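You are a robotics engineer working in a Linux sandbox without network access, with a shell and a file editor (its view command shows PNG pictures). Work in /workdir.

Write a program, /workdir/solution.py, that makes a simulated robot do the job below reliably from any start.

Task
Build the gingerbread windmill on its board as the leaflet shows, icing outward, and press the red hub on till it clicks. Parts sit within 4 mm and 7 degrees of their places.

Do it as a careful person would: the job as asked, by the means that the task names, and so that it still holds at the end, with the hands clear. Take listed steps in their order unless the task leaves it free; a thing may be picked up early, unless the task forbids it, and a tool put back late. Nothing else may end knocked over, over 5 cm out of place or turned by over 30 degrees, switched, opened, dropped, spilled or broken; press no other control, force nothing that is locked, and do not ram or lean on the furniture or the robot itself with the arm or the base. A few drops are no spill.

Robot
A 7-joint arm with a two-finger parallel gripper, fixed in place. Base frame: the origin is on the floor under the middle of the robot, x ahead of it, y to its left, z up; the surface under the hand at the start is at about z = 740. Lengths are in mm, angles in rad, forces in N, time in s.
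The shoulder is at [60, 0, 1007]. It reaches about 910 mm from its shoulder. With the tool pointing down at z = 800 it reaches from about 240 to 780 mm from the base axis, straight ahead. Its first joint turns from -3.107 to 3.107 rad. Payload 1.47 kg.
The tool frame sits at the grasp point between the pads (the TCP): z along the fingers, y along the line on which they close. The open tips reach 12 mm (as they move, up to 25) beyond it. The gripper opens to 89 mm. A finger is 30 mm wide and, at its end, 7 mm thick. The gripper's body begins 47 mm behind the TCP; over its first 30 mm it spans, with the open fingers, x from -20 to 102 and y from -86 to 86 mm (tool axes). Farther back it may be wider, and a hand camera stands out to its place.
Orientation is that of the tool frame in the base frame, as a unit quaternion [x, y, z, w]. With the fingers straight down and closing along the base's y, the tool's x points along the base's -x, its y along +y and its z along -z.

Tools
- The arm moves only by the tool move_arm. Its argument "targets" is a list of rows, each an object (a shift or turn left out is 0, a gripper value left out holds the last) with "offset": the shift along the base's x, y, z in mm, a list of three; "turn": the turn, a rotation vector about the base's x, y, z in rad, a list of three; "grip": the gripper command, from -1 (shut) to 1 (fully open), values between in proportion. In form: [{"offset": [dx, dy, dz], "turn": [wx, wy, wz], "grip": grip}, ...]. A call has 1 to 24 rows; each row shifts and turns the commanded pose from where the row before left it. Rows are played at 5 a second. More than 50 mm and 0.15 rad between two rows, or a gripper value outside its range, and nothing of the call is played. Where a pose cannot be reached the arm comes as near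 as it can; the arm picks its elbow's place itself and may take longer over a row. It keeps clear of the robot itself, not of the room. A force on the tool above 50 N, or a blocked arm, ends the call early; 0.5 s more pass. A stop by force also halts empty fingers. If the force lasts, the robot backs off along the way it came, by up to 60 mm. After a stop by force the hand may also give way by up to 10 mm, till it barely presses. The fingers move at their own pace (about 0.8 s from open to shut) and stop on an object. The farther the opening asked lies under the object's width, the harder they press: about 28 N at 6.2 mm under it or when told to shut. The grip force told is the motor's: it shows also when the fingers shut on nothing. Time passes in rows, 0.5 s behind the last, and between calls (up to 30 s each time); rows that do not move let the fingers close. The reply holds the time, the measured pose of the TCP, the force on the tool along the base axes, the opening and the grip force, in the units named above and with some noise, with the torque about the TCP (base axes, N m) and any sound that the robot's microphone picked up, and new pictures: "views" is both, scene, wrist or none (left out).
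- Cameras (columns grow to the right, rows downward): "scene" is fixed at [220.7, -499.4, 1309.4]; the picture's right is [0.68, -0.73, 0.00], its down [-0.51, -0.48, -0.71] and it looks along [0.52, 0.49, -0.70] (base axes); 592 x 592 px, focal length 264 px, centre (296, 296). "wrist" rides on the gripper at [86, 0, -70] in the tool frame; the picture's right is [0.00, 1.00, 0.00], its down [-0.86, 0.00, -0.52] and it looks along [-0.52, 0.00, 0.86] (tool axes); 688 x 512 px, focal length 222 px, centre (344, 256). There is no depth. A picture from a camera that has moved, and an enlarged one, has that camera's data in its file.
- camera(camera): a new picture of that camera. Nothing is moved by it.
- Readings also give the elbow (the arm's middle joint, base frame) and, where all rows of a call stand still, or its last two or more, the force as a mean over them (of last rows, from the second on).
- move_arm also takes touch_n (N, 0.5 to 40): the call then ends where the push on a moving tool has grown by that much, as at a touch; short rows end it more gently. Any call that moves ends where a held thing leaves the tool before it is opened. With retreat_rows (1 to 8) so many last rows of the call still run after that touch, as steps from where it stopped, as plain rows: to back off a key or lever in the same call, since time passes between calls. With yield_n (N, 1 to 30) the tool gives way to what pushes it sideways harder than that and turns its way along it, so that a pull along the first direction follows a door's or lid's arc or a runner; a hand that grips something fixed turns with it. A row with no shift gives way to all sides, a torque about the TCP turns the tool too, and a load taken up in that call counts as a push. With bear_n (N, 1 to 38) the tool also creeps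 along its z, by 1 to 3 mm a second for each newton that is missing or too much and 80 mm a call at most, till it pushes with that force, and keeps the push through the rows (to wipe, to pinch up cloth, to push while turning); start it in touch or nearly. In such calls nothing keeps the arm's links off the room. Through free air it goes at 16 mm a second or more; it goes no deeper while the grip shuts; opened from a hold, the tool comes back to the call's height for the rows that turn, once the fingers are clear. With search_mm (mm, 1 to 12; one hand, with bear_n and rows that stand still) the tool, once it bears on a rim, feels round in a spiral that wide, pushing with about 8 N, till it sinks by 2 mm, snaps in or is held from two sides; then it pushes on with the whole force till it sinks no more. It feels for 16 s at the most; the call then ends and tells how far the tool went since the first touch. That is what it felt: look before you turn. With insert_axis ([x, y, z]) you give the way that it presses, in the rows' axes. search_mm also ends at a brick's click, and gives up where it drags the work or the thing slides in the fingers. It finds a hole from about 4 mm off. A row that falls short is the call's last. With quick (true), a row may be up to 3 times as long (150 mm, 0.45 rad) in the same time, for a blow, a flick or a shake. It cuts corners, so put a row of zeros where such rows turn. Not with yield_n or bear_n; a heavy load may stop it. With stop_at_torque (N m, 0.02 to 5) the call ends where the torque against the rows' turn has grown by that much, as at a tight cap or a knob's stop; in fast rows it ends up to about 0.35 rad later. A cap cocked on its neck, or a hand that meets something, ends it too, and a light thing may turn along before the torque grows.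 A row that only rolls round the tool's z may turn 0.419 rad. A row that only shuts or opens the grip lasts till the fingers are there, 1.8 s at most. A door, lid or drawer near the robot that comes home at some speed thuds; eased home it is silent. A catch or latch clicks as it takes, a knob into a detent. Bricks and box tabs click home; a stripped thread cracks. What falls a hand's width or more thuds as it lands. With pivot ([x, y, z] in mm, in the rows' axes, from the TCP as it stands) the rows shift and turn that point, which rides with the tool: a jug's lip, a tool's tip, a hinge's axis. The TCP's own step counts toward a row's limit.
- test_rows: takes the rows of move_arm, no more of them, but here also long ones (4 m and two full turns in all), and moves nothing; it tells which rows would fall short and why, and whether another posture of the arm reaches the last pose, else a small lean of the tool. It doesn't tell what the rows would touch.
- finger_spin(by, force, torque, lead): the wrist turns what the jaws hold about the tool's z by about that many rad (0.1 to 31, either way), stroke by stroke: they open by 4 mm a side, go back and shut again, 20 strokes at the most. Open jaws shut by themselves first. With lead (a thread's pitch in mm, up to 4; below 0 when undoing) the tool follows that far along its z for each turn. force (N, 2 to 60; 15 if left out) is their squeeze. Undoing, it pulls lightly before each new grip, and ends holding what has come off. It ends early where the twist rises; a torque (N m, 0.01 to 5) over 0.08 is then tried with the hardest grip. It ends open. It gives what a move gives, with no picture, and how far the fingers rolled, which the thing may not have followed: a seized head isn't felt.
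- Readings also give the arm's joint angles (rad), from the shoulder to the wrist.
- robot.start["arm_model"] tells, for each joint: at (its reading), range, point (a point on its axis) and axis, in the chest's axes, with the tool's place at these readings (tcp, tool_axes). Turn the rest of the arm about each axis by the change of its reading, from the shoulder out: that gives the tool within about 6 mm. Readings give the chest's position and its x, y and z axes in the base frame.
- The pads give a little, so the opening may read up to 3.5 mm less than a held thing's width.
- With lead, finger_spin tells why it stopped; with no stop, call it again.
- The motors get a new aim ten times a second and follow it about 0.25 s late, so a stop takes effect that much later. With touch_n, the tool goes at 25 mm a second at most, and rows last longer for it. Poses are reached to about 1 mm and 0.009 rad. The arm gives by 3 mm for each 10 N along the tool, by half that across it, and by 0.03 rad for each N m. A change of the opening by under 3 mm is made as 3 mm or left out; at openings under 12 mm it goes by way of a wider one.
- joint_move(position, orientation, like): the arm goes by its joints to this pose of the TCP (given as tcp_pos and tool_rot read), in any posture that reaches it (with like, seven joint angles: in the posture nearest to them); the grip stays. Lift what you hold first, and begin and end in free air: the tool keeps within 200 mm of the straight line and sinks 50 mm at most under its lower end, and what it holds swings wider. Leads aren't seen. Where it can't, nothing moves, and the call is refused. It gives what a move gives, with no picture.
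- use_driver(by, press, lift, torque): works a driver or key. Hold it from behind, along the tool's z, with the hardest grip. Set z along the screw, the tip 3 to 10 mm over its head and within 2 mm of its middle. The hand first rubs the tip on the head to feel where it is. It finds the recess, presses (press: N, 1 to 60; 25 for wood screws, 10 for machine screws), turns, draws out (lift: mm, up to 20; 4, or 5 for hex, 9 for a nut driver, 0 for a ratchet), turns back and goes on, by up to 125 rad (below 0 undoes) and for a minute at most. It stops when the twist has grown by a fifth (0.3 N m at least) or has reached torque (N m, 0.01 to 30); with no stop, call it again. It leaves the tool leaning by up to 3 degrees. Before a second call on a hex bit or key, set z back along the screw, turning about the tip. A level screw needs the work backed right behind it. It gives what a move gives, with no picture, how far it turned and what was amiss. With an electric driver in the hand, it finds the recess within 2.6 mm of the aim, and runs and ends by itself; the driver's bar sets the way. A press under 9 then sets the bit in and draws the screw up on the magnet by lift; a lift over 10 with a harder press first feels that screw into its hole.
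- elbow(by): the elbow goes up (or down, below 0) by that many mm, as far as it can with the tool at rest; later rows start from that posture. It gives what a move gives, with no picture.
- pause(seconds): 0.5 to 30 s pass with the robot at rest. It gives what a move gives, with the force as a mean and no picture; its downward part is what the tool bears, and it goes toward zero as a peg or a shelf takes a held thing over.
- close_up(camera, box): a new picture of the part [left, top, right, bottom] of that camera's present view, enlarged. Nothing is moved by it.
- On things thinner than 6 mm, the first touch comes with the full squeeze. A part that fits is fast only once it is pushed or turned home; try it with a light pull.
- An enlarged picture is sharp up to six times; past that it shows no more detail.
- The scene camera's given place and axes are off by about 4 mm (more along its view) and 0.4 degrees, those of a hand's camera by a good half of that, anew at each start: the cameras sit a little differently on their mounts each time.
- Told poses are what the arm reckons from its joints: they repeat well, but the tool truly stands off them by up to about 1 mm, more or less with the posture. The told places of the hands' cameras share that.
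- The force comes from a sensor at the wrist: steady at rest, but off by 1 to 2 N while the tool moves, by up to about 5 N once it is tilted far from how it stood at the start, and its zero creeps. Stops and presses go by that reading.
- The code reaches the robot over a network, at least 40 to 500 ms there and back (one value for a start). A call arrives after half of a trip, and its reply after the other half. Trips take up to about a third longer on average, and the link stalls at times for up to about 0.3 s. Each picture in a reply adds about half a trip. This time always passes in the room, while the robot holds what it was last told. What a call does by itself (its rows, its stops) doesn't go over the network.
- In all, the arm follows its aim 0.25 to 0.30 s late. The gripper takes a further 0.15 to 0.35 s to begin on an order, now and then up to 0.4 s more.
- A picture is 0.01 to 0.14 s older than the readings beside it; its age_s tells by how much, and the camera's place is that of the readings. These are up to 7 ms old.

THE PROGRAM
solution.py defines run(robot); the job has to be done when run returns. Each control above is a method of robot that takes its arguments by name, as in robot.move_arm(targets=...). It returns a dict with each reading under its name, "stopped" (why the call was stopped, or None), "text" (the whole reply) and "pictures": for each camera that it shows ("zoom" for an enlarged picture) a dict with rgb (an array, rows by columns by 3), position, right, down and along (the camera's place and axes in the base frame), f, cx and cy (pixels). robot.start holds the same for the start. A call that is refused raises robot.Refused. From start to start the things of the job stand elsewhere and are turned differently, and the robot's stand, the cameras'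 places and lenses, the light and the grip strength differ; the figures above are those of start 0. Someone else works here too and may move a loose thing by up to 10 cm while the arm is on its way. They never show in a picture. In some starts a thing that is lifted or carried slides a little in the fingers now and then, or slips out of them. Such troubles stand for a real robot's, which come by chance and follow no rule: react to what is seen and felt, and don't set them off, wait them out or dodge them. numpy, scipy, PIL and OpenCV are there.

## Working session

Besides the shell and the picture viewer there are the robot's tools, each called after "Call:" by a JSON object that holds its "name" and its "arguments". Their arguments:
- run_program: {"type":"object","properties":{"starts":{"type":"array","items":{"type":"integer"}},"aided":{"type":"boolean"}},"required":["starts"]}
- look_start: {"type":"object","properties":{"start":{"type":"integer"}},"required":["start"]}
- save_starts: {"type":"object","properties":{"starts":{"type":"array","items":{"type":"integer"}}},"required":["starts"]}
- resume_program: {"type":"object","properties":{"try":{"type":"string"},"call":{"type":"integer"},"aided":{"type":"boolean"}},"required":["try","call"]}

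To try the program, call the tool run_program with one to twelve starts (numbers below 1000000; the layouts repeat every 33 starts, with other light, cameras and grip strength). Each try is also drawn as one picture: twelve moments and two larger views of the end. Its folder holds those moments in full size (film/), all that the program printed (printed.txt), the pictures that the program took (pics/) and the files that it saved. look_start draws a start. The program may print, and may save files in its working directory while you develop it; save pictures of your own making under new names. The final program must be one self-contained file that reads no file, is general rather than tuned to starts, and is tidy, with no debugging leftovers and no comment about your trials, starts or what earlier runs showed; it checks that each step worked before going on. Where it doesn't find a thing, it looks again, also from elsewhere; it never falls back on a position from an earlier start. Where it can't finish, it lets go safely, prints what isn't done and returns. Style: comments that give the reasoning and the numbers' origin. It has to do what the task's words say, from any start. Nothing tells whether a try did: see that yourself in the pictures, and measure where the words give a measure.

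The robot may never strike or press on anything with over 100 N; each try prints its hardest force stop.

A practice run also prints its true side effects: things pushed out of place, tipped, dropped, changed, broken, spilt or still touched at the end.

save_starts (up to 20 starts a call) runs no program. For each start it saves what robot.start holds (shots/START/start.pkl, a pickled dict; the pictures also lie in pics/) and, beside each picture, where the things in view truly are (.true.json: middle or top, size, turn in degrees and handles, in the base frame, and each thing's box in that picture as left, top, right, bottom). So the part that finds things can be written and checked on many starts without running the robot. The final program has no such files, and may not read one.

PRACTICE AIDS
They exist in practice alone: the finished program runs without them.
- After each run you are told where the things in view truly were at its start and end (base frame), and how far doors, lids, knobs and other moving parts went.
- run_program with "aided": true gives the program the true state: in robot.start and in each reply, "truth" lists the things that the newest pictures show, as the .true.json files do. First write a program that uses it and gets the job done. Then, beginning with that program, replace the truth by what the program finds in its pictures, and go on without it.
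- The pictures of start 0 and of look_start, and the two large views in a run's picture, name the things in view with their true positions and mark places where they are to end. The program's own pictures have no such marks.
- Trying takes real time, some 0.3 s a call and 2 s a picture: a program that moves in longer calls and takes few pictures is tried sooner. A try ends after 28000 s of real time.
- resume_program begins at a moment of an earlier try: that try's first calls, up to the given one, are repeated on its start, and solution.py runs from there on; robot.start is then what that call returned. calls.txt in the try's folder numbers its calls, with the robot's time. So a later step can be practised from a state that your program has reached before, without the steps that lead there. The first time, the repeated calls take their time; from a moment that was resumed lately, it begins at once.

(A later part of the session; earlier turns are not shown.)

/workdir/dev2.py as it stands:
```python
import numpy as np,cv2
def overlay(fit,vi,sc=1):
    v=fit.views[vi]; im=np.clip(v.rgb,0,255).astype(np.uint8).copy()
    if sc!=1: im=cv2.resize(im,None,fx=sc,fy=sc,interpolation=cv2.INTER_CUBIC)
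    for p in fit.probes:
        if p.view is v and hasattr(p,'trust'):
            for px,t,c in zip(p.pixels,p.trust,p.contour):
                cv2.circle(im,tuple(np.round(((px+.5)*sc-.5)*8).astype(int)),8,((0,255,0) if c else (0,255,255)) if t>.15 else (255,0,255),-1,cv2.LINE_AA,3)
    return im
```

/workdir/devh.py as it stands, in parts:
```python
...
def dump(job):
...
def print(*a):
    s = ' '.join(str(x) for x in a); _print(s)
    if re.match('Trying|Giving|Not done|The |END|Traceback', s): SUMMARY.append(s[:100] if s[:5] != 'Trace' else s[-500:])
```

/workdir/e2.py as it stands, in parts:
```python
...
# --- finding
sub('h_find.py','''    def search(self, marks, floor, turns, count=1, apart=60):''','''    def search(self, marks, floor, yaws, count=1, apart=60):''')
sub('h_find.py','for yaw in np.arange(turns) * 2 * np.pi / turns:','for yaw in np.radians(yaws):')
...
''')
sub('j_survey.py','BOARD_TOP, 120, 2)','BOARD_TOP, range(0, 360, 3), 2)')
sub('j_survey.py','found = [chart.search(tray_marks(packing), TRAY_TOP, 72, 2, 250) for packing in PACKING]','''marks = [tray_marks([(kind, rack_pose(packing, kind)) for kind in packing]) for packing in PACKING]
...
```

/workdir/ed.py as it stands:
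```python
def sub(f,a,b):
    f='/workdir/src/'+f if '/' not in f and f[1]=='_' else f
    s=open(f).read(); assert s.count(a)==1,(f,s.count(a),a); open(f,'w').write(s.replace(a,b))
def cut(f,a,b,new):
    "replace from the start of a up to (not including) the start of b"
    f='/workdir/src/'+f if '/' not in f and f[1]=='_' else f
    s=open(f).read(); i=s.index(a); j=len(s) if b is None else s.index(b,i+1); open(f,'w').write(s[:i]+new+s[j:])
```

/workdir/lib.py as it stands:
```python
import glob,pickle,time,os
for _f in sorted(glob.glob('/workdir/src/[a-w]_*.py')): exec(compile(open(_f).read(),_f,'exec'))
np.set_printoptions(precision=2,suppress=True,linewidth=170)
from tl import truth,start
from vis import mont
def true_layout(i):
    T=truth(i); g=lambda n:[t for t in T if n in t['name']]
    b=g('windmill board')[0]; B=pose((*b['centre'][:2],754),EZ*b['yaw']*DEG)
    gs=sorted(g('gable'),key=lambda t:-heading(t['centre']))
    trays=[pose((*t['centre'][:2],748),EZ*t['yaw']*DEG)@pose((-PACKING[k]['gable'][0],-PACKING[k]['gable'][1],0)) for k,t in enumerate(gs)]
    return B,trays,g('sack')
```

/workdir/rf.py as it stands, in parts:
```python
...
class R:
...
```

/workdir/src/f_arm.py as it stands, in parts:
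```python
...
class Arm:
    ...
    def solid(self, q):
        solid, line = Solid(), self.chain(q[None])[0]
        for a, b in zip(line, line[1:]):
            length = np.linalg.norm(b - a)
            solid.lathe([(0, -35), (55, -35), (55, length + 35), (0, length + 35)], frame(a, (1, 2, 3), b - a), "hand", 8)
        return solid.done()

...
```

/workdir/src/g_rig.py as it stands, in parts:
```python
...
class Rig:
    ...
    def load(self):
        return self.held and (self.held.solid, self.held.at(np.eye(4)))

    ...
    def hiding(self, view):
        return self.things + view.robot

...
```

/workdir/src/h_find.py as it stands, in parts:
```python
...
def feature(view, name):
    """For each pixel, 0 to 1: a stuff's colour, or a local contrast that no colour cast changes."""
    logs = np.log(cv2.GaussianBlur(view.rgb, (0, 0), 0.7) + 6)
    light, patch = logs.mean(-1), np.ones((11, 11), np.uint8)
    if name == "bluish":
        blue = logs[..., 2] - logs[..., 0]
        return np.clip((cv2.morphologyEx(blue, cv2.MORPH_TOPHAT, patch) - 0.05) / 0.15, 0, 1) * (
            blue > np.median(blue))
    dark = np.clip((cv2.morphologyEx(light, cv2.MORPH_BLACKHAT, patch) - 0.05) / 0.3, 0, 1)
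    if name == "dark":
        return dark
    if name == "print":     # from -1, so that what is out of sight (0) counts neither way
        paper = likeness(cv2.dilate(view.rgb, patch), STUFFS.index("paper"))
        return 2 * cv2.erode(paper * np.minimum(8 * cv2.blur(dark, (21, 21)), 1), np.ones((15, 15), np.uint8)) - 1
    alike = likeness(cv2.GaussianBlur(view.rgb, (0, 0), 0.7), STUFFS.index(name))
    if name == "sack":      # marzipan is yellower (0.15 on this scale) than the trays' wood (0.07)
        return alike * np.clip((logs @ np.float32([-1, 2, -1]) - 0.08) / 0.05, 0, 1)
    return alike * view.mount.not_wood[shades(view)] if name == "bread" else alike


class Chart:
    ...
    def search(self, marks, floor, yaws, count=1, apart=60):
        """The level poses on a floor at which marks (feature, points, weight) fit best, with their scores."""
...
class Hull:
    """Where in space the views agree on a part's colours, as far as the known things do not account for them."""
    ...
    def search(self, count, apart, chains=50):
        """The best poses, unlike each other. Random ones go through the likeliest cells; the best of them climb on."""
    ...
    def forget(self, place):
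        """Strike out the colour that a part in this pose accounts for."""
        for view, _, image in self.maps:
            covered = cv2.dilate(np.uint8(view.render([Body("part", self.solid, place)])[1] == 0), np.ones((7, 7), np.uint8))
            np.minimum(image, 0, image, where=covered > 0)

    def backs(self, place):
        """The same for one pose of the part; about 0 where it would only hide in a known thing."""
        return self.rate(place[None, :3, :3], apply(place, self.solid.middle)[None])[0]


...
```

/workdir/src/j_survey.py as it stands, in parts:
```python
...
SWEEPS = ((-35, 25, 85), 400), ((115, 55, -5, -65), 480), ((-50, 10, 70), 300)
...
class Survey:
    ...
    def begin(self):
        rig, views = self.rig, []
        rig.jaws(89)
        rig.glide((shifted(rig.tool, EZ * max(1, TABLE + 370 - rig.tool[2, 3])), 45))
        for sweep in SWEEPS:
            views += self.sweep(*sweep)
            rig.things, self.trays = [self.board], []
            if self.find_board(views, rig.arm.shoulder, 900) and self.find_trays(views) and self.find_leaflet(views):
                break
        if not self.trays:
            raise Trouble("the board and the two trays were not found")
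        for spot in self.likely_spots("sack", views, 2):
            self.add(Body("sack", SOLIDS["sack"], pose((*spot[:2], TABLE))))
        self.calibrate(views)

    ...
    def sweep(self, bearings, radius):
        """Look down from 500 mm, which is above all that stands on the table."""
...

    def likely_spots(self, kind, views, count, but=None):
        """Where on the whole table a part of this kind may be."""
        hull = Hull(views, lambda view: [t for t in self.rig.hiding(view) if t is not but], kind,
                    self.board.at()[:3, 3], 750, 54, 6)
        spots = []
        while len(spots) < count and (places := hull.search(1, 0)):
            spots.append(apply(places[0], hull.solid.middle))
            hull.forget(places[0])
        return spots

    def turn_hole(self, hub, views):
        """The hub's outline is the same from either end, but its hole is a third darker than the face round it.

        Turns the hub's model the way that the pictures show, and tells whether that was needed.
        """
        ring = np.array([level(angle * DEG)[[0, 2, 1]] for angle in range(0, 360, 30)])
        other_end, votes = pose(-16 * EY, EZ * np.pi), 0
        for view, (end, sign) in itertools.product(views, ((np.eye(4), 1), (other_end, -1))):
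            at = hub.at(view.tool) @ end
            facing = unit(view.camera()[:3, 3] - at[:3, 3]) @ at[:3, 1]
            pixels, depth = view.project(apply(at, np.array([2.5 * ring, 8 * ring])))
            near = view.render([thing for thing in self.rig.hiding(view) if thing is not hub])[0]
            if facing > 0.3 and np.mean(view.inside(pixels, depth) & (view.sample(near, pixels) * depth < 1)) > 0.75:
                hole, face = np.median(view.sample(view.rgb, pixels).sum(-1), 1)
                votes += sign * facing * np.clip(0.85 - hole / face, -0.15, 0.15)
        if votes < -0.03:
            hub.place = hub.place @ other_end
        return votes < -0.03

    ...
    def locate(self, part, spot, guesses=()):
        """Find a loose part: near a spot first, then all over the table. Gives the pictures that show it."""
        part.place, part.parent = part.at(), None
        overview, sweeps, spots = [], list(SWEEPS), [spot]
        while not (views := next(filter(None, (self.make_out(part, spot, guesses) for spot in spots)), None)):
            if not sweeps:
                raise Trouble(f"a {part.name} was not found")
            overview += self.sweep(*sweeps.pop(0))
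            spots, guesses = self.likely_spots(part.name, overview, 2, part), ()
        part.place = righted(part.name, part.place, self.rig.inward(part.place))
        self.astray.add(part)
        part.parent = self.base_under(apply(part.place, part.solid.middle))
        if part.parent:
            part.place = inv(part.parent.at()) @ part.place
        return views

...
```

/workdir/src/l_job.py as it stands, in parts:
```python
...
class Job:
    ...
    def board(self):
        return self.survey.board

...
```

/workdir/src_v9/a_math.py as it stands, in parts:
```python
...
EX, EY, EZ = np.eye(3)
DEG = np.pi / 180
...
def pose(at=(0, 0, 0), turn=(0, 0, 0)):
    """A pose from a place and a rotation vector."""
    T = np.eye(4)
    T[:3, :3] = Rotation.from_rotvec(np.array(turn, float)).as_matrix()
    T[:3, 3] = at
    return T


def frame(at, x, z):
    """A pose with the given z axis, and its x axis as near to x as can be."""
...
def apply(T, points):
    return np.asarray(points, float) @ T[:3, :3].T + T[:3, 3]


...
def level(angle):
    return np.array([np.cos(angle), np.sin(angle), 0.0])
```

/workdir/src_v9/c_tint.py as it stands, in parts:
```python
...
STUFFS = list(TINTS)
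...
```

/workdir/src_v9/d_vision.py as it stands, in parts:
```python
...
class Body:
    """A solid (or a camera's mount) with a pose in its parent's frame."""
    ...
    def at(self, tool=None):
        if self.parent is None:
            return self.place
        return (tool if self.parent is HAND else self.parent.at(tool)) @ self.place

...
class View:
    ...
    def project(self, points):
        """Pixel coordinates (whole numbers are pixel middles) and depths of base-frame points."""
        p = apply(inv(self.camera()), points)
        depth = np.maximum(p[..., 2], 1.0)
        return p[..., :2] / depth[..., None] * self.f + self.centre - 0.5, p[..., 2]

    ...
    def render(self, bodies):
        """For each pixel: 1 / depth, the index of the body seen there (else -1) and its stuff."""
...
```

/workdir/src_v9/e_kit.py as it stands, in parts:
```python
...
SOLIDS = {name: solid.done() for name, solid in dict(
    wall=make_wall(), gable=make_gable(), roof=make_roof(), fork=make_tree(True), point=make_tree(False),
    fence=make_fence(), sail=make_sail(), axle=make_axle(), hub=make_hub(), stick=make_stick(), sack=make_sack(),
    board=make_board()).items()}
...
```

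View /workdir/m.png

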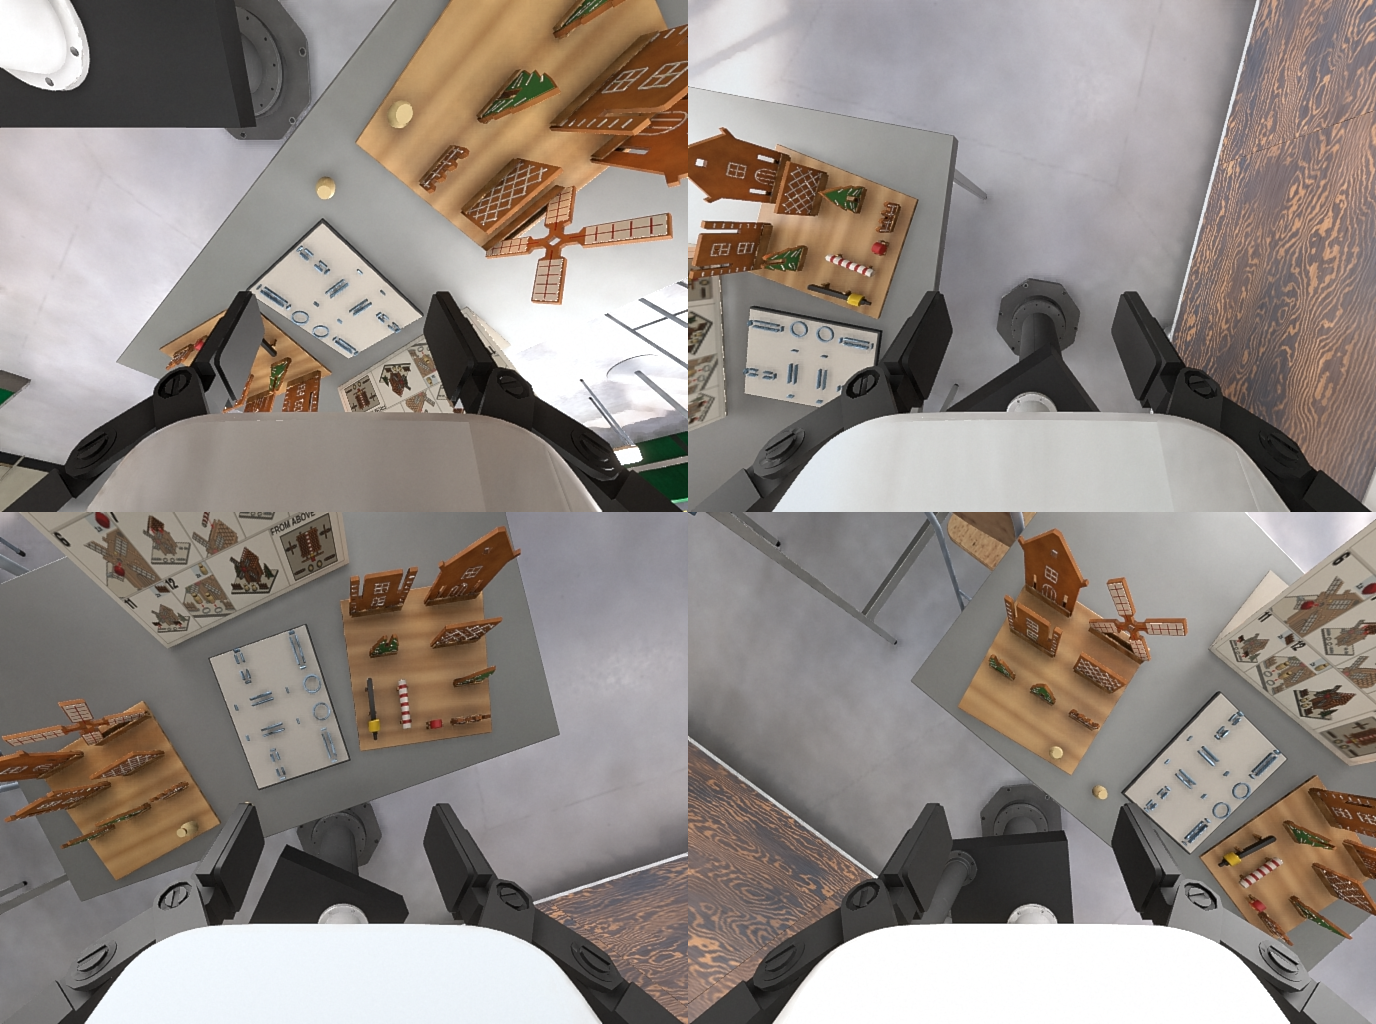

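```bash
cd /workdir; cat rf.py | head -30; cat src/c_tint.py; sed -n '/^class Camera/,/^class Probes/p' src/d_vision.py
```

```text
# replay of saved fits
from lib import *
from dev2 import overlay
SO=dict(SOLIDS,tray0=TRAYS[0],tray1=TRAYS[1],leaflet=LEAFLET)
class R:
    def __init__(s,f):
        D=pickle.load(open(f,'rb')); B=s.B=[Body(n,SO.get(k),p) for n,k,p,_ in D['bodies']]
        for b,(_,_,_,par) in zip(B,D['bodies']): b.parent=None if par is None else HAND if isinstance(par,str) else B[par]
        s.things=[B[i] for i in D['things']]; s.seen=[B[i] for i in D['seen']]; s.free={B[i]:v for i,v in D['free'].items()}; s.was={b:b.place for b in B}; s.views=[]
        for im,f,c,m,tool,rob in D['views']:
            v=View.__new__(View); v.rgb=cv2.imdecode(im,1).astype(np.float32)/.7; v.f,v.centre,v.mount,v.tool=f,c,B[m],tool; v.size=np.array(v.rgb.shape[1::-1]); v.robot=[]
            for faces,par in rob:
                so=Solid(); so.faces=faces; P=np.vstack([x[0][0] for x in faces]); so.edges=[(p,p,EX,EX,'hand',False,False) for p in P]; v.robot.append(Body('r',so.done(),np.eye(4),HAND if par else None))
            s.views.append(v)
        s.by={b.name:b for b in B}
    def reset(s):
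        for b,p in s.was.items(): b.place=p
    def fit(s,vi=None,seen=None,free=None,reset=True,**o):
        if reset: s.reset()
        free=free or s.free; s.f=Fit(s.views if vi is None else [s.views[i] for i in vi],seen or s.seen,free,lambda v:s.things+v.robot,**o)
        return '; '.join('%s%s'%(b.name,twist(inv(s.was[b])@b.place)*[1,1,1,57.3,57.3,57.3]) for b in free)+' sup '+' '.join('%s %.2f/c%.2f'%(b.name,s.f.support[b],s.f.cover[b]) for b in s.f.seen)

# Colours under white light, as ranges of log(R/G), log(G/B) and log(brightest channel).
TINTS = {
    "none":   ((-9, -9, 0), (9, 9, 9)),
    "bread":  ((0.38, 0.38, 3.2), (0.85, 1.10, 5.6)),
    "icing":  ((-0.08, -0.10, 4.4), (0.12, 0.18, 5.7)),
    "rail":   ((-0.45, -0.35, 3.3), (-0.10, -0.06, 5.6)),
    "green":  ((-0.95, 0.25, 3.2), (-0.25, 0.95, 5.5)),
    "red":    ((0.75, -0.45, 3.5), (2.00, 0.25, 5.6)),
    "yellow": ((0.02, 0.90, 4.0), (0.40, 2.60, 5.7)),
    "black":  ((-0.15, -0.18, 0.0), (0.25, 0.25, 4.4)),
    "sack":   ((0.05, 0.19, 4.3), (0.16, 0.36, 5.7)),
    "wood":   ((0.19, 0.25, 3.9), (0.34, 0.45, 5.6)),
    "paper":  ((-0.04, -0.02, 4.2), (0.12, 0.22, 5.7)),
    "hand":   ((-9, -9, 0), (9, 9, 9)),
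    "white piping": ((-0.10, -0.10, 4.2), (0.28, 0.35, 5.7)),
    "red piping":   ((0.20, -0.45, 3.5), (2.00, 0.25, 5.6)),
}
STUFFS = list(TINTS)
TINT_LOW, TINT_HIGH = np.array(list(TINTS.values()), np.float32).transpose(1, 0, 2)
class Camera(Body):
    """A camera's place and lens, the colour that white has in its pictures, and the shades that wood has not."""

    def __init__(self, name, picture):
        told = frame(picture["position"], picture["right"], picture["along"])
        super().__init__(name, None, *((MOUNT, HAND) if name == "wrist" else (told, None)))
        self.f, self.size, self.white = picture["f"], np.array(picture["rgb"].shape[1::-1]), np.ones(3)
        self.not_wood = np.ones(np.prod(SHADES), np.float32)


class View:
    """A picture, with the tool's pose and what there was of the robot to hide things when it was taken."""

    def __init__(self, picture, mount, tool, robot):
        self.rgb = picture["rgb"].astype(np.float32) / np.float32(mount.white)
        self.f, self.centre = picture["f"], np.array([picture["cx"], picture["cy"]])
        self.size = np.array(self.rgb.shape[1::-1])
        self.mount, self.tool, self.robot = mount, tool, robot

    def camera(self):
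        return self.mount.at(self.tool)

    def project(self, points):
        """Pixel coordinates (whole numbers are pixel middles) and depths of base-frame points."""
        p = apply(inv(self.camera()), points)
        depth = np.maximum(p[..., 2], 1.0)
        return p[..., :2] / depth[..., None] * self.f + self.centre - 0.5, p[..., 2]

    def inside(self, pixels, depth, margin=3):
        return (depth > 15) & np.all((pixels > margin) & (pixels < self.size - 1 - margin), -1)

    def sample(self, image, pixels):
        pixels = pixels.astype(np.float32)
        return cv2.remap(image, pixels[..., 0], pixels[..., 1], cv2.INTER_LINEAR, borderMode=cv2.BORDER_REPLICATE)

    def render(self, bodies):
        """For each pixel: 1 / depth, the index of the body seen there (else -1) and its stuff."""
        near = np.zeros(self.size[::-1], np.float32)
        owner = np.full(self.size[::-1], -1, np.int16)
        stuffs = np.zeros(self.size[::-1], np.uint8)
        into_camera = inv(self.camera())
        for index, body in enumerate(bodies):
            T, solid = into_camera @ body.at(self.tool), body.solid
            corners = apply(T, solid.corners)
            if corners[:, 2].min() > 5:
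                box = corners[:, :2] / corners[:, 2:] * self.f + self.centre
                if np.any(box.max(0) < 0) or np.any(box.min(0) > self.size):
                    continue
            normals = solid.normals @ T[:3, :3].T
            offsets = np.sum(normals * apply(T, solid.anchors), 1)
            for k in np.flatnonzero(offsets < -1e-3):
                loops = [apply(T, loop) for loop in solid.faces[k][0]]
                if loops[0][:, 2].min() < 5:
                    continue
                loops = [p[:, :2] / p[:, 2:] * self.f + self.centre - 0.5 for p in loops]
                every = np.vstack(loops)
                low = np.maximum(every.min(0), 0).astype(int)
                high = np.minimum(every.max(0) + 2, self.size).astype(int)
                if np.any(high <= low):
                    continue
                mask = np.zeros((high - low)[::-1], np.uint8)
                cv2.fillPoly(mask, [np.round((p - low) * 8).astype(np.int32) for p in loops], 1, shift=3)
                u, v = ((np.arange(low[i], high[i]) + 0.5 - self.centre[i]) / self.f for i in (0, 1))
                n = normals[k] / offsets[k]
                face = np.minimum(n[0] * u + n[1] * v[:, None] + n[2], self.nearest(solid.faces[k][0][0], T))
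                window = np.s_[low[1]:high[1], low[0]:high[0]]
                front = (mask > 0) & (face > near[window])
                near[window][front] = face[front]
                owner[window][front] = index
                stuffs[window][front] = STUFFS.index(solid.faces[k][2])
        return near, owner, stuffs

    @staticmethod
    def nearest(loop, T):
        return 1 / (loop @ T[2, :3] + T[2, 3]).min()


def likeness(rgb, stuff):
    """How well colours (0 to 1) pass for a stuff; shading changes the ratios of the channels little."""
    logs = np.log(np.maximum(rgb, 0) + 6)
    tint = np.stack([logs[..., 0] - logs[..., 1], logs[..., 1] - logs[..., 2], logs.max(-1)], -1)
    low, high = TINT_LOW[stuff], TINT_HIGH[stuff]
    off = np.maximum(np.maximum(low - tint, tint - high), 0) / (0.08, 0.10, 0.25)
    return np.exp(-0.5 * np.sum(off ** 2, -1))


class Probes:
```

```bash
cd /workdir; export OMP_NUM_THREADS=1; cat > t39.py <<'E'
from rf import *
from PIL import Image
import sys
d='runs/048_start63/'
r=R(d+'fit005.pkl'); S=pickle.load(open(sorted(glob.glob(d+'state_*'),key=lambda f:int(f.split('_')[-1][:-4]))[0],'rb')); print(S['cams']['wrist'][3],S['cams']['scene'][3])
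ims=[]
for v in r.views[1:3]:
    f=feature(v,'sack'); ims.append(np.hstack([np.clip(v.rgb,0,255),np.dstack([f*255]*3)]))
    logs=np.log(cv2.GaussianBlur(v.rgb,(0,0),.7)+6)
    for name,p in (('sack1',(148,425,775)),('sack2',(240,328,765)),('wood',(42,532,748)),('wood2',(100,470,748)),('table',(300,400,740))):
        x,y=np.int32(v.project(np.array(p,float))[0]); L=logs[y-1:y+2,x-1:x+2].reshape(-1,3).mean(0); print(name,x,y,np.array([L[0]-L[1],L[1]-L[2],L.max(),L@[-1,2,-1]]).round(3),f[y,x].round(2))
Image.fromarray(np.uint8(np.vstack(ims))).save('m.png')
E
python3 t39.py; head -20 runs/048_start63/printed.txt | cut -c1-160
```

```text
  fit1 #11 board[0.7 3.4 -8.2 -0.0 -0.0 1.3] | sup board 0.75/10977 c0.97 0.5s
  fit2 #11 tray[-2.5 -2.0 -3.8 0.0 0.0 -1.2] | sup tray 0.67/4796 c0.94 gable 0.65/1975 c0.85 1.7s
  fit3 #11 tray[2.0 4.3 -6.5 0.0 -0.0 -1.5] | sup tray 0.64/7217 c0.93 gable 0.70/2564 c0.86 2.2s
  fit4 #12 leaflet[-3.3 23.3 -2.5 -0.0 -0.0 -1.4] | sup leaflet 0.62/2842 c0.93 0.7s
  fit5 #12 leaflet[0.0 0.2 -0.3 -0.0 -0.0 0.0] | sup leaflet 0.62/2840 c0.93 0.7s
  fit8 #36 board[-3.4 1.2 8.0 -0.0 0.0 0.1]; wrist[0.2 0.9 -4.2 -0.3 -0.1 -0.0] | sup board 0.81/21188 c0.99 2.0s
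  fit9 #36 board[0.1 0.1 -0.1 0.0 -0.0 -0.1] | sup board 0.87/3580 c0.99 0.3s
  fit10 #36 board[0.1 -0.0 0.1 -0.0 0.0 0.0] | sup board 0.83/3534 c0.99 0.2s
  fit11 #36 board[-0.1 -0.2 0.1 -0.0 0.0 -0.1] | sup board 0.77/3400 c0.99 0.2s
  fit12 #36 board[-0.0 0.1 -0.0 0.0 0.0 0.0] | sup board 0.81/3536 c0.99 0.2s
  fit13 #36 board[-0.2 0.1 -0.1 -0.0 -0.0 0.1] | sup board 0.82/3579 c0.99 0.2s
  fit14 #36 board[-0.0 0.0 0.0 0.0 0.0 0.0] | sup board 0.77/3572 c0.98 0.2s
  fit15 #36 tray[1.0 -3.1 3.6 0.0 0.0 0.1] | sup tray 0.73/4788 c0.95 gable 0.67/1984 c0.83 1.6s
  fit16 #36 tray[-2.1 -4.7 7.5 0.0 0.0 0.1] | sup tray 0.68/7056 c0.92 gable 0.70/2574 c0.84 2.3s
  fit17 #36 scene[2.5 4.5 0.1 0.1 0.3 -0.1] | sup board 0.97/8802 c0.99 tray 0.68/5062 c0.98 2.7s
== wall at call 37 t 78
 take wall w7 g 0.30 at [-21.2    0.    96.73] depth 40 cost 0.44 tilt 30 q [ 0.59  1.08 -0.15  0.82 -0.42  1.24 -1.49]
  fit18 #41 tray[-0.5 1.0 -0.6 0.0 -0.0 -0.1] | sup tray 0.71/2168 c0.97 gable 0.61/229 c0.73 0.6s
  fit19 #44 tray[-0.5 1.4 -0.6 0.1 0.0 -0.1] | sup tray 0.62/1793 c0.96 gable 0.85/259 c0.68 0.6s
 put right wall cost 0.03 tilt 30 q [0.44 0.56 0.12 1.67 0.51 1.1  1.08]Traceback (most recent call last):
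  File "/workdir/t39.py", line 5, in <module>
    r=R(d+'fit005.pkl'); S=pickle.load(open(sorted(glob.glob(d+'state_*'),key=lambda f:int(f.split('_')[-1][:-4]))[0],'rb')); print(S['cams']['wrist'][3],S['cams']['scene'][3])
  File "/workdir/rf.py", line 7, in __init__
    D=pickle.load(open(f,'rb')); B=s.B=[Body(n,SO.get(k),p) for n,k,p,_ in D['bodies']]
                  ~~~~^^^^^^^^
FileNotFoundError: [Errno 2] No such file or directory: 'runs/048_start63/fit005.pkl'
```

View /workdir/m.png

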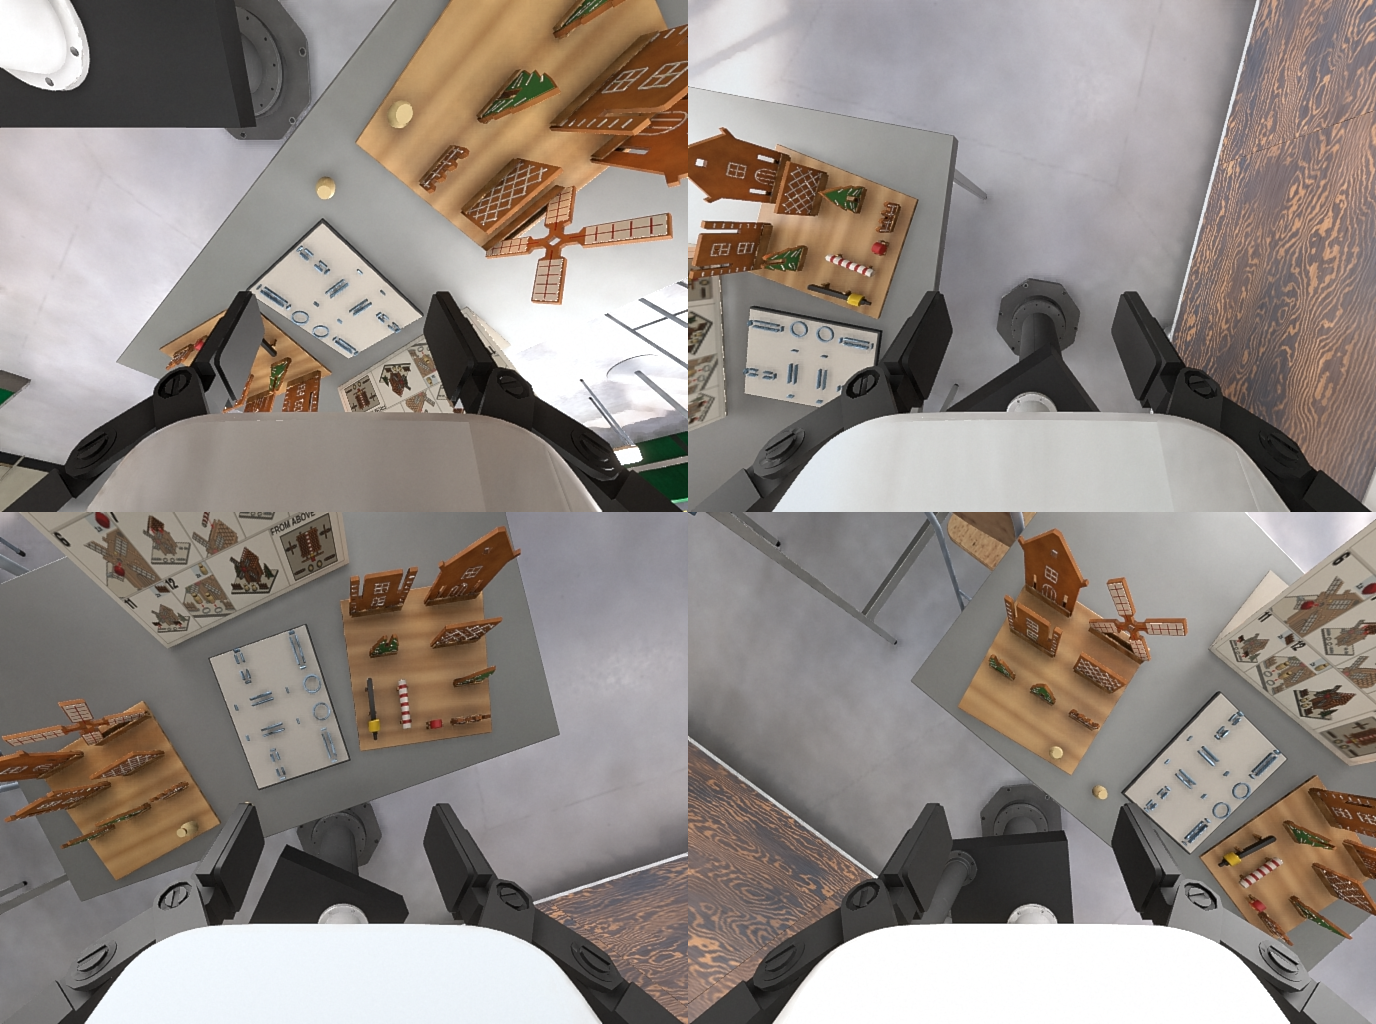

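```bash
cd /workdir; export OMP_NUM_THREADS=1; sed -i "s/fit005/fit004/; s/Image.fromarray(np.uint8(np.vstack(ims))).save/Image.fromarray(np.uint8(np.vstack(ims))).resize((1032,768)).save/" t39.py; python3 t39.py
```

```text
[0.9  0.86 0.82] [0.86 0.79 0.72]
sack1 181 321 [0.09 0.25 5.34 0.17] 1.0
sack2 241 300 [-0.04 -0.05  4.83 -0.01] 0.0
wood 130 337 [0.27 0.43 5.05 0.15] 0.29
wood2 164 326 [0.22 0.34 5.15 0.12] 0.62
table 227 260 [-0.02 -0.01  4.87  0.01] 0.0
sack1 367 242 [0.08 0.25 5.45 0.17] 1.0
sack2 412 282 [0.1  0.23 5.51 0.14] 1.0
wood 313 196 [0.24 0.34 5.25 0.1 ] 0.25
wood2 342 223 [0.18 0.29 5.32 0.11] 0.5
table 434 246 [-0.03 -0.03  5.16  0.  ] 0.0
```

View /workdir/m.png

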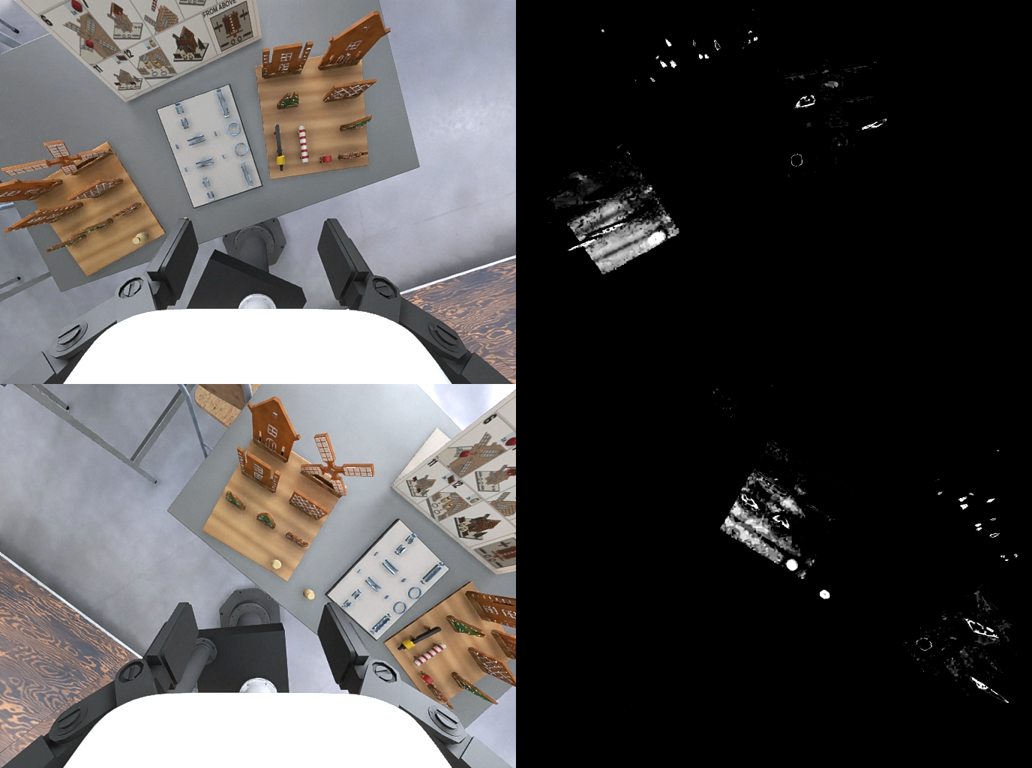

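```bash
cd /workdir; export OMP_NUM_THREADS=1; cat > t40.py <<'E'
from rf import *
import sys
out=[]
for d in sorted(glob.glob('runs/04[2-8]_*')):
    fs=sorted(glob.glob(d+'/fit00[345].pkl'))
    if not fs or not glob.glob(d+'/state_*'): continue
    r=R(fs[-1]); i=int(d.split('start')[1])
    if any(o[0]==i for o in out): continue
    sk=true_layout(i%33)[2]
    sacks=[Body('sack',SOLIDS['sack'],pose((*q['centre'][:2],q['centre'][2]-19)) if q['tilt']<45 else frame(np.r_[q['centre'][:2],754.1]-19*level(q['yaw']*DEG+np.pi/2),EZ,level(q['yaw']*DEG+np.pi/2))) for q in sk]
    S,W=[],[]
    for v in r.views[:3]:
        st=v.render([t for t in r.things if t.name!='sack']+sacks+v.robot)[2]; logs=np.log(cv2.GaussianBlur(v.rgb,(0,0),.7)+6)
        T=np.dstack([logs[...,0]-logs[...,1],logs[...,1]-logs[...,2],logs.max(-1)])
        m=lambda n,k: cv2.erode(np.uint8(st==STUFFS.index(n)),np.ones((k,k),np.uint8))>0
        S.append(T[m('sack',7)]); W.append(T[m('wood',7)&(cv2.dilate(np.uint8(st==STUFFS.index('sack')),np.ones((11,11),np.uint8))==0)])
    out.append((i,d,S,W)); S=np.vstack(S); W=np.vstack(W)
    print(i,len(S),'sack rg',np.percentile(S[:,0],[25,50,75]),'gb',np.percentile(S[:,1],[25,50,75]),'| wood rg',np.percentile(W[:,0],[2,10,50]),'gb',np.percentile(W[:,1],[2,10,50]))
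pickle.dump(out,open('tints.pkl','wb'))
import matplotlib; matplotlib.use('Agg'); import matplotlib.pyplot as P
f,A=P.subplots(4,6,figsize=(16,10),sharex=True,sharey=True)
for a,(i,d,S,W) in zip(A.ravel(),out):
    S=np.vstack(S);W=np.vstack(W)[::20]; a.plot(W[:,0],W[:,1],',',c='brown'); a.plot(S[:,0],S[:,1],'.',c='b',ms=1.5); a.set_title(i); a.set_xlim(-.05,.45); a.set_ylim(0,.7); a.grid()
P.tight_layout(); P.savefig('m.png',dpi=80)
E
python3 t40.py
```

```text
47 119 sack rg [0.12 0.15 0.19] gb [0.27 0.32 0.34] | wood rg [0.2  0.22 0.25] gb [0.25 0.27 0.32]
48 103 sack rg [0.09 0.11 0.13] gb [0.23 0.27 0.3 ] | wood rg [0.18 0.19 0.21] gb [0.23 0.25 0.29]
49 300 sack rg [0.12 0.16 0.2 ] gb [0.27 0.31 0.34] | wood rg [0.19 0.21 0.24] gb [0.24 0.27 0.3 ]
51 93 sack rg [0.04 0.14 0.16] gb [0.21 0.29 0.34] | wood rg [0.18 0.19 0.21] gb [0.23 0.25 0.28]
52 72 sack rg [0.1  0.12 0.13] gb [0.28 0.3  0.32] | wood rg [0.17 0.18 0.21] gb [0.21 0.23 0.27]
54 193 sack rg [0.08 0.12 0.13] gb [0.22 0.26 0.28] | wood rg [0.18 0.2  0.22] gb [0.23 0.25 0.29]
56 123 sack rg [0.07 0.1  0.13] gb [0.22 0.23 0.27] | wood rg [0.17 0.18 0.21] gb [0.22 0.24 0.28]
57 59 sack rg [0.1  0.11 0.12] gb [0.24 0.26 0.27] | wood rg [0.19 0.2  0.23] gb [0.23 0.25 0.28]
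59 59 sack rg [0.09 0.11 0.14] gb [0.22 0.23 0.26] | wood rg [0.18 0.19 0.22] gb [0.19 0.23 0.27]
61 88 sack rg [0.1  0.12 0.15] gb [0.26 0.29 0.35] | wood rg [0.14 0.19 0.23] gb [0.15 0.23 0.3 ]
0 162 sack rg [0.08 0.1  0.14] gb [0.2  0.24 0.29] | wood rg [0.19 0.2  0.25] gb [0.25 0.27 0.3 ]
3 313 sack rg [0.12 0.15 0.2 ] gb [0.25 0.29 0.33] | wood rg [0.21 0.23 0.25] gb [0.24 0.26 0.3 ]
12 140 sack rg [0.09 0.12 0.15] gb [0.22 0.25 0.31] | wood rg [0.19 0.21 0.25] gb [0.24 0.27 0.31]
9 183 sack rg [0.08 0.11 0.12] gb [0.22 0.24 0.26] | wood rg [0.18 0.19 0.22] gb [0.22 0.24 0.28]
43 141 sack rg [0.11 0.12 0.14] gb [0.23 0.25 0.27] | wood rg [0.18 0.19 0.21] gb [0.21 0.23 0.27]
50 147 sack rg [0.11 0.12 0.15] gb [0.25 0.26 0.29] | wood rg [0.18 0.2  0.23] gb [0.19 0.24 0.28]
62 150 sack rg [0.11 0.11 0.12] gb [0.25 0.28 0.3 ] | wood rg [0.19 0.2  0.23] gb [0.23 0.24 0.28]
63 100 sack rg [0.08 0.1  0.11] gb [0.24 0.26 0.28] | wood rg [0.18 0.2  0.24] gb [0.24 0.26 0.31]
64 159 sack rg [0.11 0.13 0.15] gb [0.24 0.29 0.31] | wood rg [0.18 0.2  0.23] gb [0.21 0.24 0.28]
65 78 sack rg [0.1  0.11 0.12] gb [0.25 0.26 0.28] | wood rg [0.18 0.21 0.24] gb [0.2  0.25 0.3 ]Traceback (most recent call last):
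  File "/workdir/t40.py", line 20, in <module>
    import matplotlib; matplotlib.use('Agg'); import matplotlib.pyplot as P
    ^^^^^^^^^^^^^^^^^
ModuleNotFoundError: No module named 'matplotlib'
```

```bash
cd /workdir; export OMP_NUM_THREADS=1; cat > t41.py <<'E'
import pickle,numpy as np
np.set_printoptions(precision=3,suppress=True,linewidth=200)
out=pickle.load(open('tints.pkl','rb'))
for k in (1,1.4,1.7,2,2.5,4):
    s=np.array([np.percentile(np.vstack(S)@[-k,1,0],[35,50]) for i,d,S,W in out]); w=np.array([max(np.percentile(x@[-k,1,0],98) for x in W if len(x)>500) for i,d,S,W in out])
    n=np.hypot(k,1); print(k,'sack35 min %.3f med %.3f sack50 min %.3f | wood98 max %.3f med %.3f | margin/n %.3f  per-run min %.3f'%(s[:,0].min(),np.median(s[:,0]),s[:,1].min(),w.max(),np.median(w),(s[:,1].min()-w.max())/n,(s[:,1]-w).min()/n))
E
python3 t41.py
```

```text
1 sack35 min 0.118 med 0.139 sack50 min 0.122 | wood98 max 0.276 med 0.183 | margin/n -0.109  per-run min -0.082
1.4 sack35 min 0.057 med 0.089 sack50 min 0.073 | wood98 max 0.136 med 0.054 | margin/n -0.036  per-run min -0.008
1.7 sack35 min 0.009 med 0.052 sack50 min 0.029 | wood98 max 0.038 med -0.018 | margin/n -0.005  per-run min 0.024
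2 sack35 min -0.042 med 0.015 sack50 min -0.015 | wood98 max -0.060 med -0.079 | margin/n 0.020  per-run min 0.038
2.5 sack35 min -0.131 med -0.045 sack50 min -0.088 | wood98 max -0.138 med -0.175 | margin/n 0.019  per-run min 0.031
4 sack35 min -0.414 med -0.231 sack50 min -0.320 | wood98 max -0.381 med -0.443 | margin/n 0.015  per-run min 0.029
```

```bash
cd /workdir; export OMP_NUM_THREADS=1; cat > t42.py <<'E'
from rf import *
for i,d,_,_ in pickle.load(open('tints.pkl','rb')):
    r=R(sorted(glob.glob(d+'/fit00[345].pkl'))[-1]); sk=true_layout(i%33)[2]; things=[t for t in r.things if t.name!='sack']
    hull=Hull(r.views[:3],lambda v:things+v.robot,'sack',r.by['board'].at()[:3,3],750,54,6); o=[]
    while len(o)<3 and (p:=hull.search(1,0)):
        c=apply(p[0],hull.solid.middle); o.append('%3.0f(%.2f)'%(min(np.linalg.norm((c-q['centre'])[:2]) for q in sk),hull.backs(p[0]))); hull.forget(p[0])
    print(i,' '.join(o),end=' | ',flush=True)
E
python3 t42.py; echo; python3 - <<'E'
from ed import *
sub('h_find.py','''    if name == "sack":      # marzipan is yellower (0.15 on this scale) than the trays' wood (0.07)
        return alike * np.clip((logs @ np.float32([-1, 2, -1]) - 0.08) / 0.05, 0, 1)''','''    if name == "sack":
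        # Marzipan is yellower than paper (0.15 against 0.06), and less orange than wood (0.02 against -0.15).
        yellow, not_orange = logs @ np.float32([-1, 2, -1]) - 0.08, logs @ np.float32([-2, 3, -1]) + 0.07
        return alike * np.clip(np.minimum(yellow, not_orange) / 0.05, 0, 1)''')
cut('j_survey.py','    def likely_spots','    def turn_hole','''    def likely_spots(self, kind, views, but=None, tried=()):
        """The two likeliest spots on the whole table for a part of this kind, other than those already tried."""
        hull = Hull(views, lambda view: [t for t in self.rig.hiding(view) if t is not but], kind,
                    self.board.at()[:3, 3], 750, 54, 6)
        spots = []
        for _ in range(2 + len(tried)):
            for place in hull.search(1, 0) if len(spots) < 2 else ():
                hull.forget(place)
                spot = apply(place, hull.solid.middle)
                spots += [spot] * all(np.linalg.norm((spot - other)[:2]) > 50 for other in tried)
        return spots

''')
sub('j_survey.py','self.likely_spots("sack", views, 2)','self.likely_spots("sack", views)')
sub('j_survey.py','''        overview, sweeps, spots = [], list(SWEEPS), [spot]
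''','''        overview, sweeps, spots, tried = [], list(SWEEPS), [spot], []
''')
sub('j_survey.py','''            overview += self.sweep(*sweeps.pop(0))
            spots, guesses = self.likely_spots(part.name, overview, 2, part), ()''','''            overview, tried = overview + self.sweep(*sweeps.pop(0)), tried + spots
            spots, guesses = self.likely_spots(part.name, overview, part, tried), ()''')
E
python3 t42.py
```

```text
47   1(1.26)   3(0.66) | 48   1(1.73)   5(1.03)  81(0.43) | 49   3(1.53)   8(0.51) | 51   0(1.79)   4(1.67)  88(0.76) | 52   4(1.54)   3(1.33) 202(0.55) | 54   3(0.63)  11(0.61) 188(0.47) | 56   4(1.89)   4(0.59) 134(0.38) | 57   7(0.78)   5(0.69) 350(0.37) | 59   5(0.66)   4(0.50) | 61   3(2.19)   4(0.84) 138(0.24) | 0   6(0.50) 232(0.34) | 3   4(0.43)  10(0.29) | 12   2(0.53)  87(0.16) | 9   9(0.78)   6(0.70) 123(0.33) | 43   1(1.17)   6(0.83)  81(0.25) | 50   3(1.29)   6(0.50) | 62  10(1.08)   4(0.86) | 63   2(1.83) 146(0.79) 151(0.72) | 64   2(1.60)   4(0.65) | 65   4(0.64)   5(0.50) | 
47   3(0.65)   3(0.42) | 48   2(1.39)   5(1.03) | 49   0(1.20) | 51   1(1.22)   2(0.95) | 52   4(1.53)   3(1.32) | 54   7(0.61)   1(0.61) 166(0.13) | 56   4(1.21)   4(0.59) | 57   7(0.76)   4(0.70) | 59   5(0.67)   3(0.30) | 61   2(1.88)   4(0.81) | 0   6(0.42) | 3   4(0.35) | 12  | 9   9(0.79)   5(0.70) | 43   5(0.90)   6(0.72) | 50   9(0.91)   6(0.49) | 62   9(1.06)   4(0.86) | 63   2(1.60)   6(0.44) | 64   6(1.16)   5(0.59) | 65   4(0.64)   6(0.49) | 
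```

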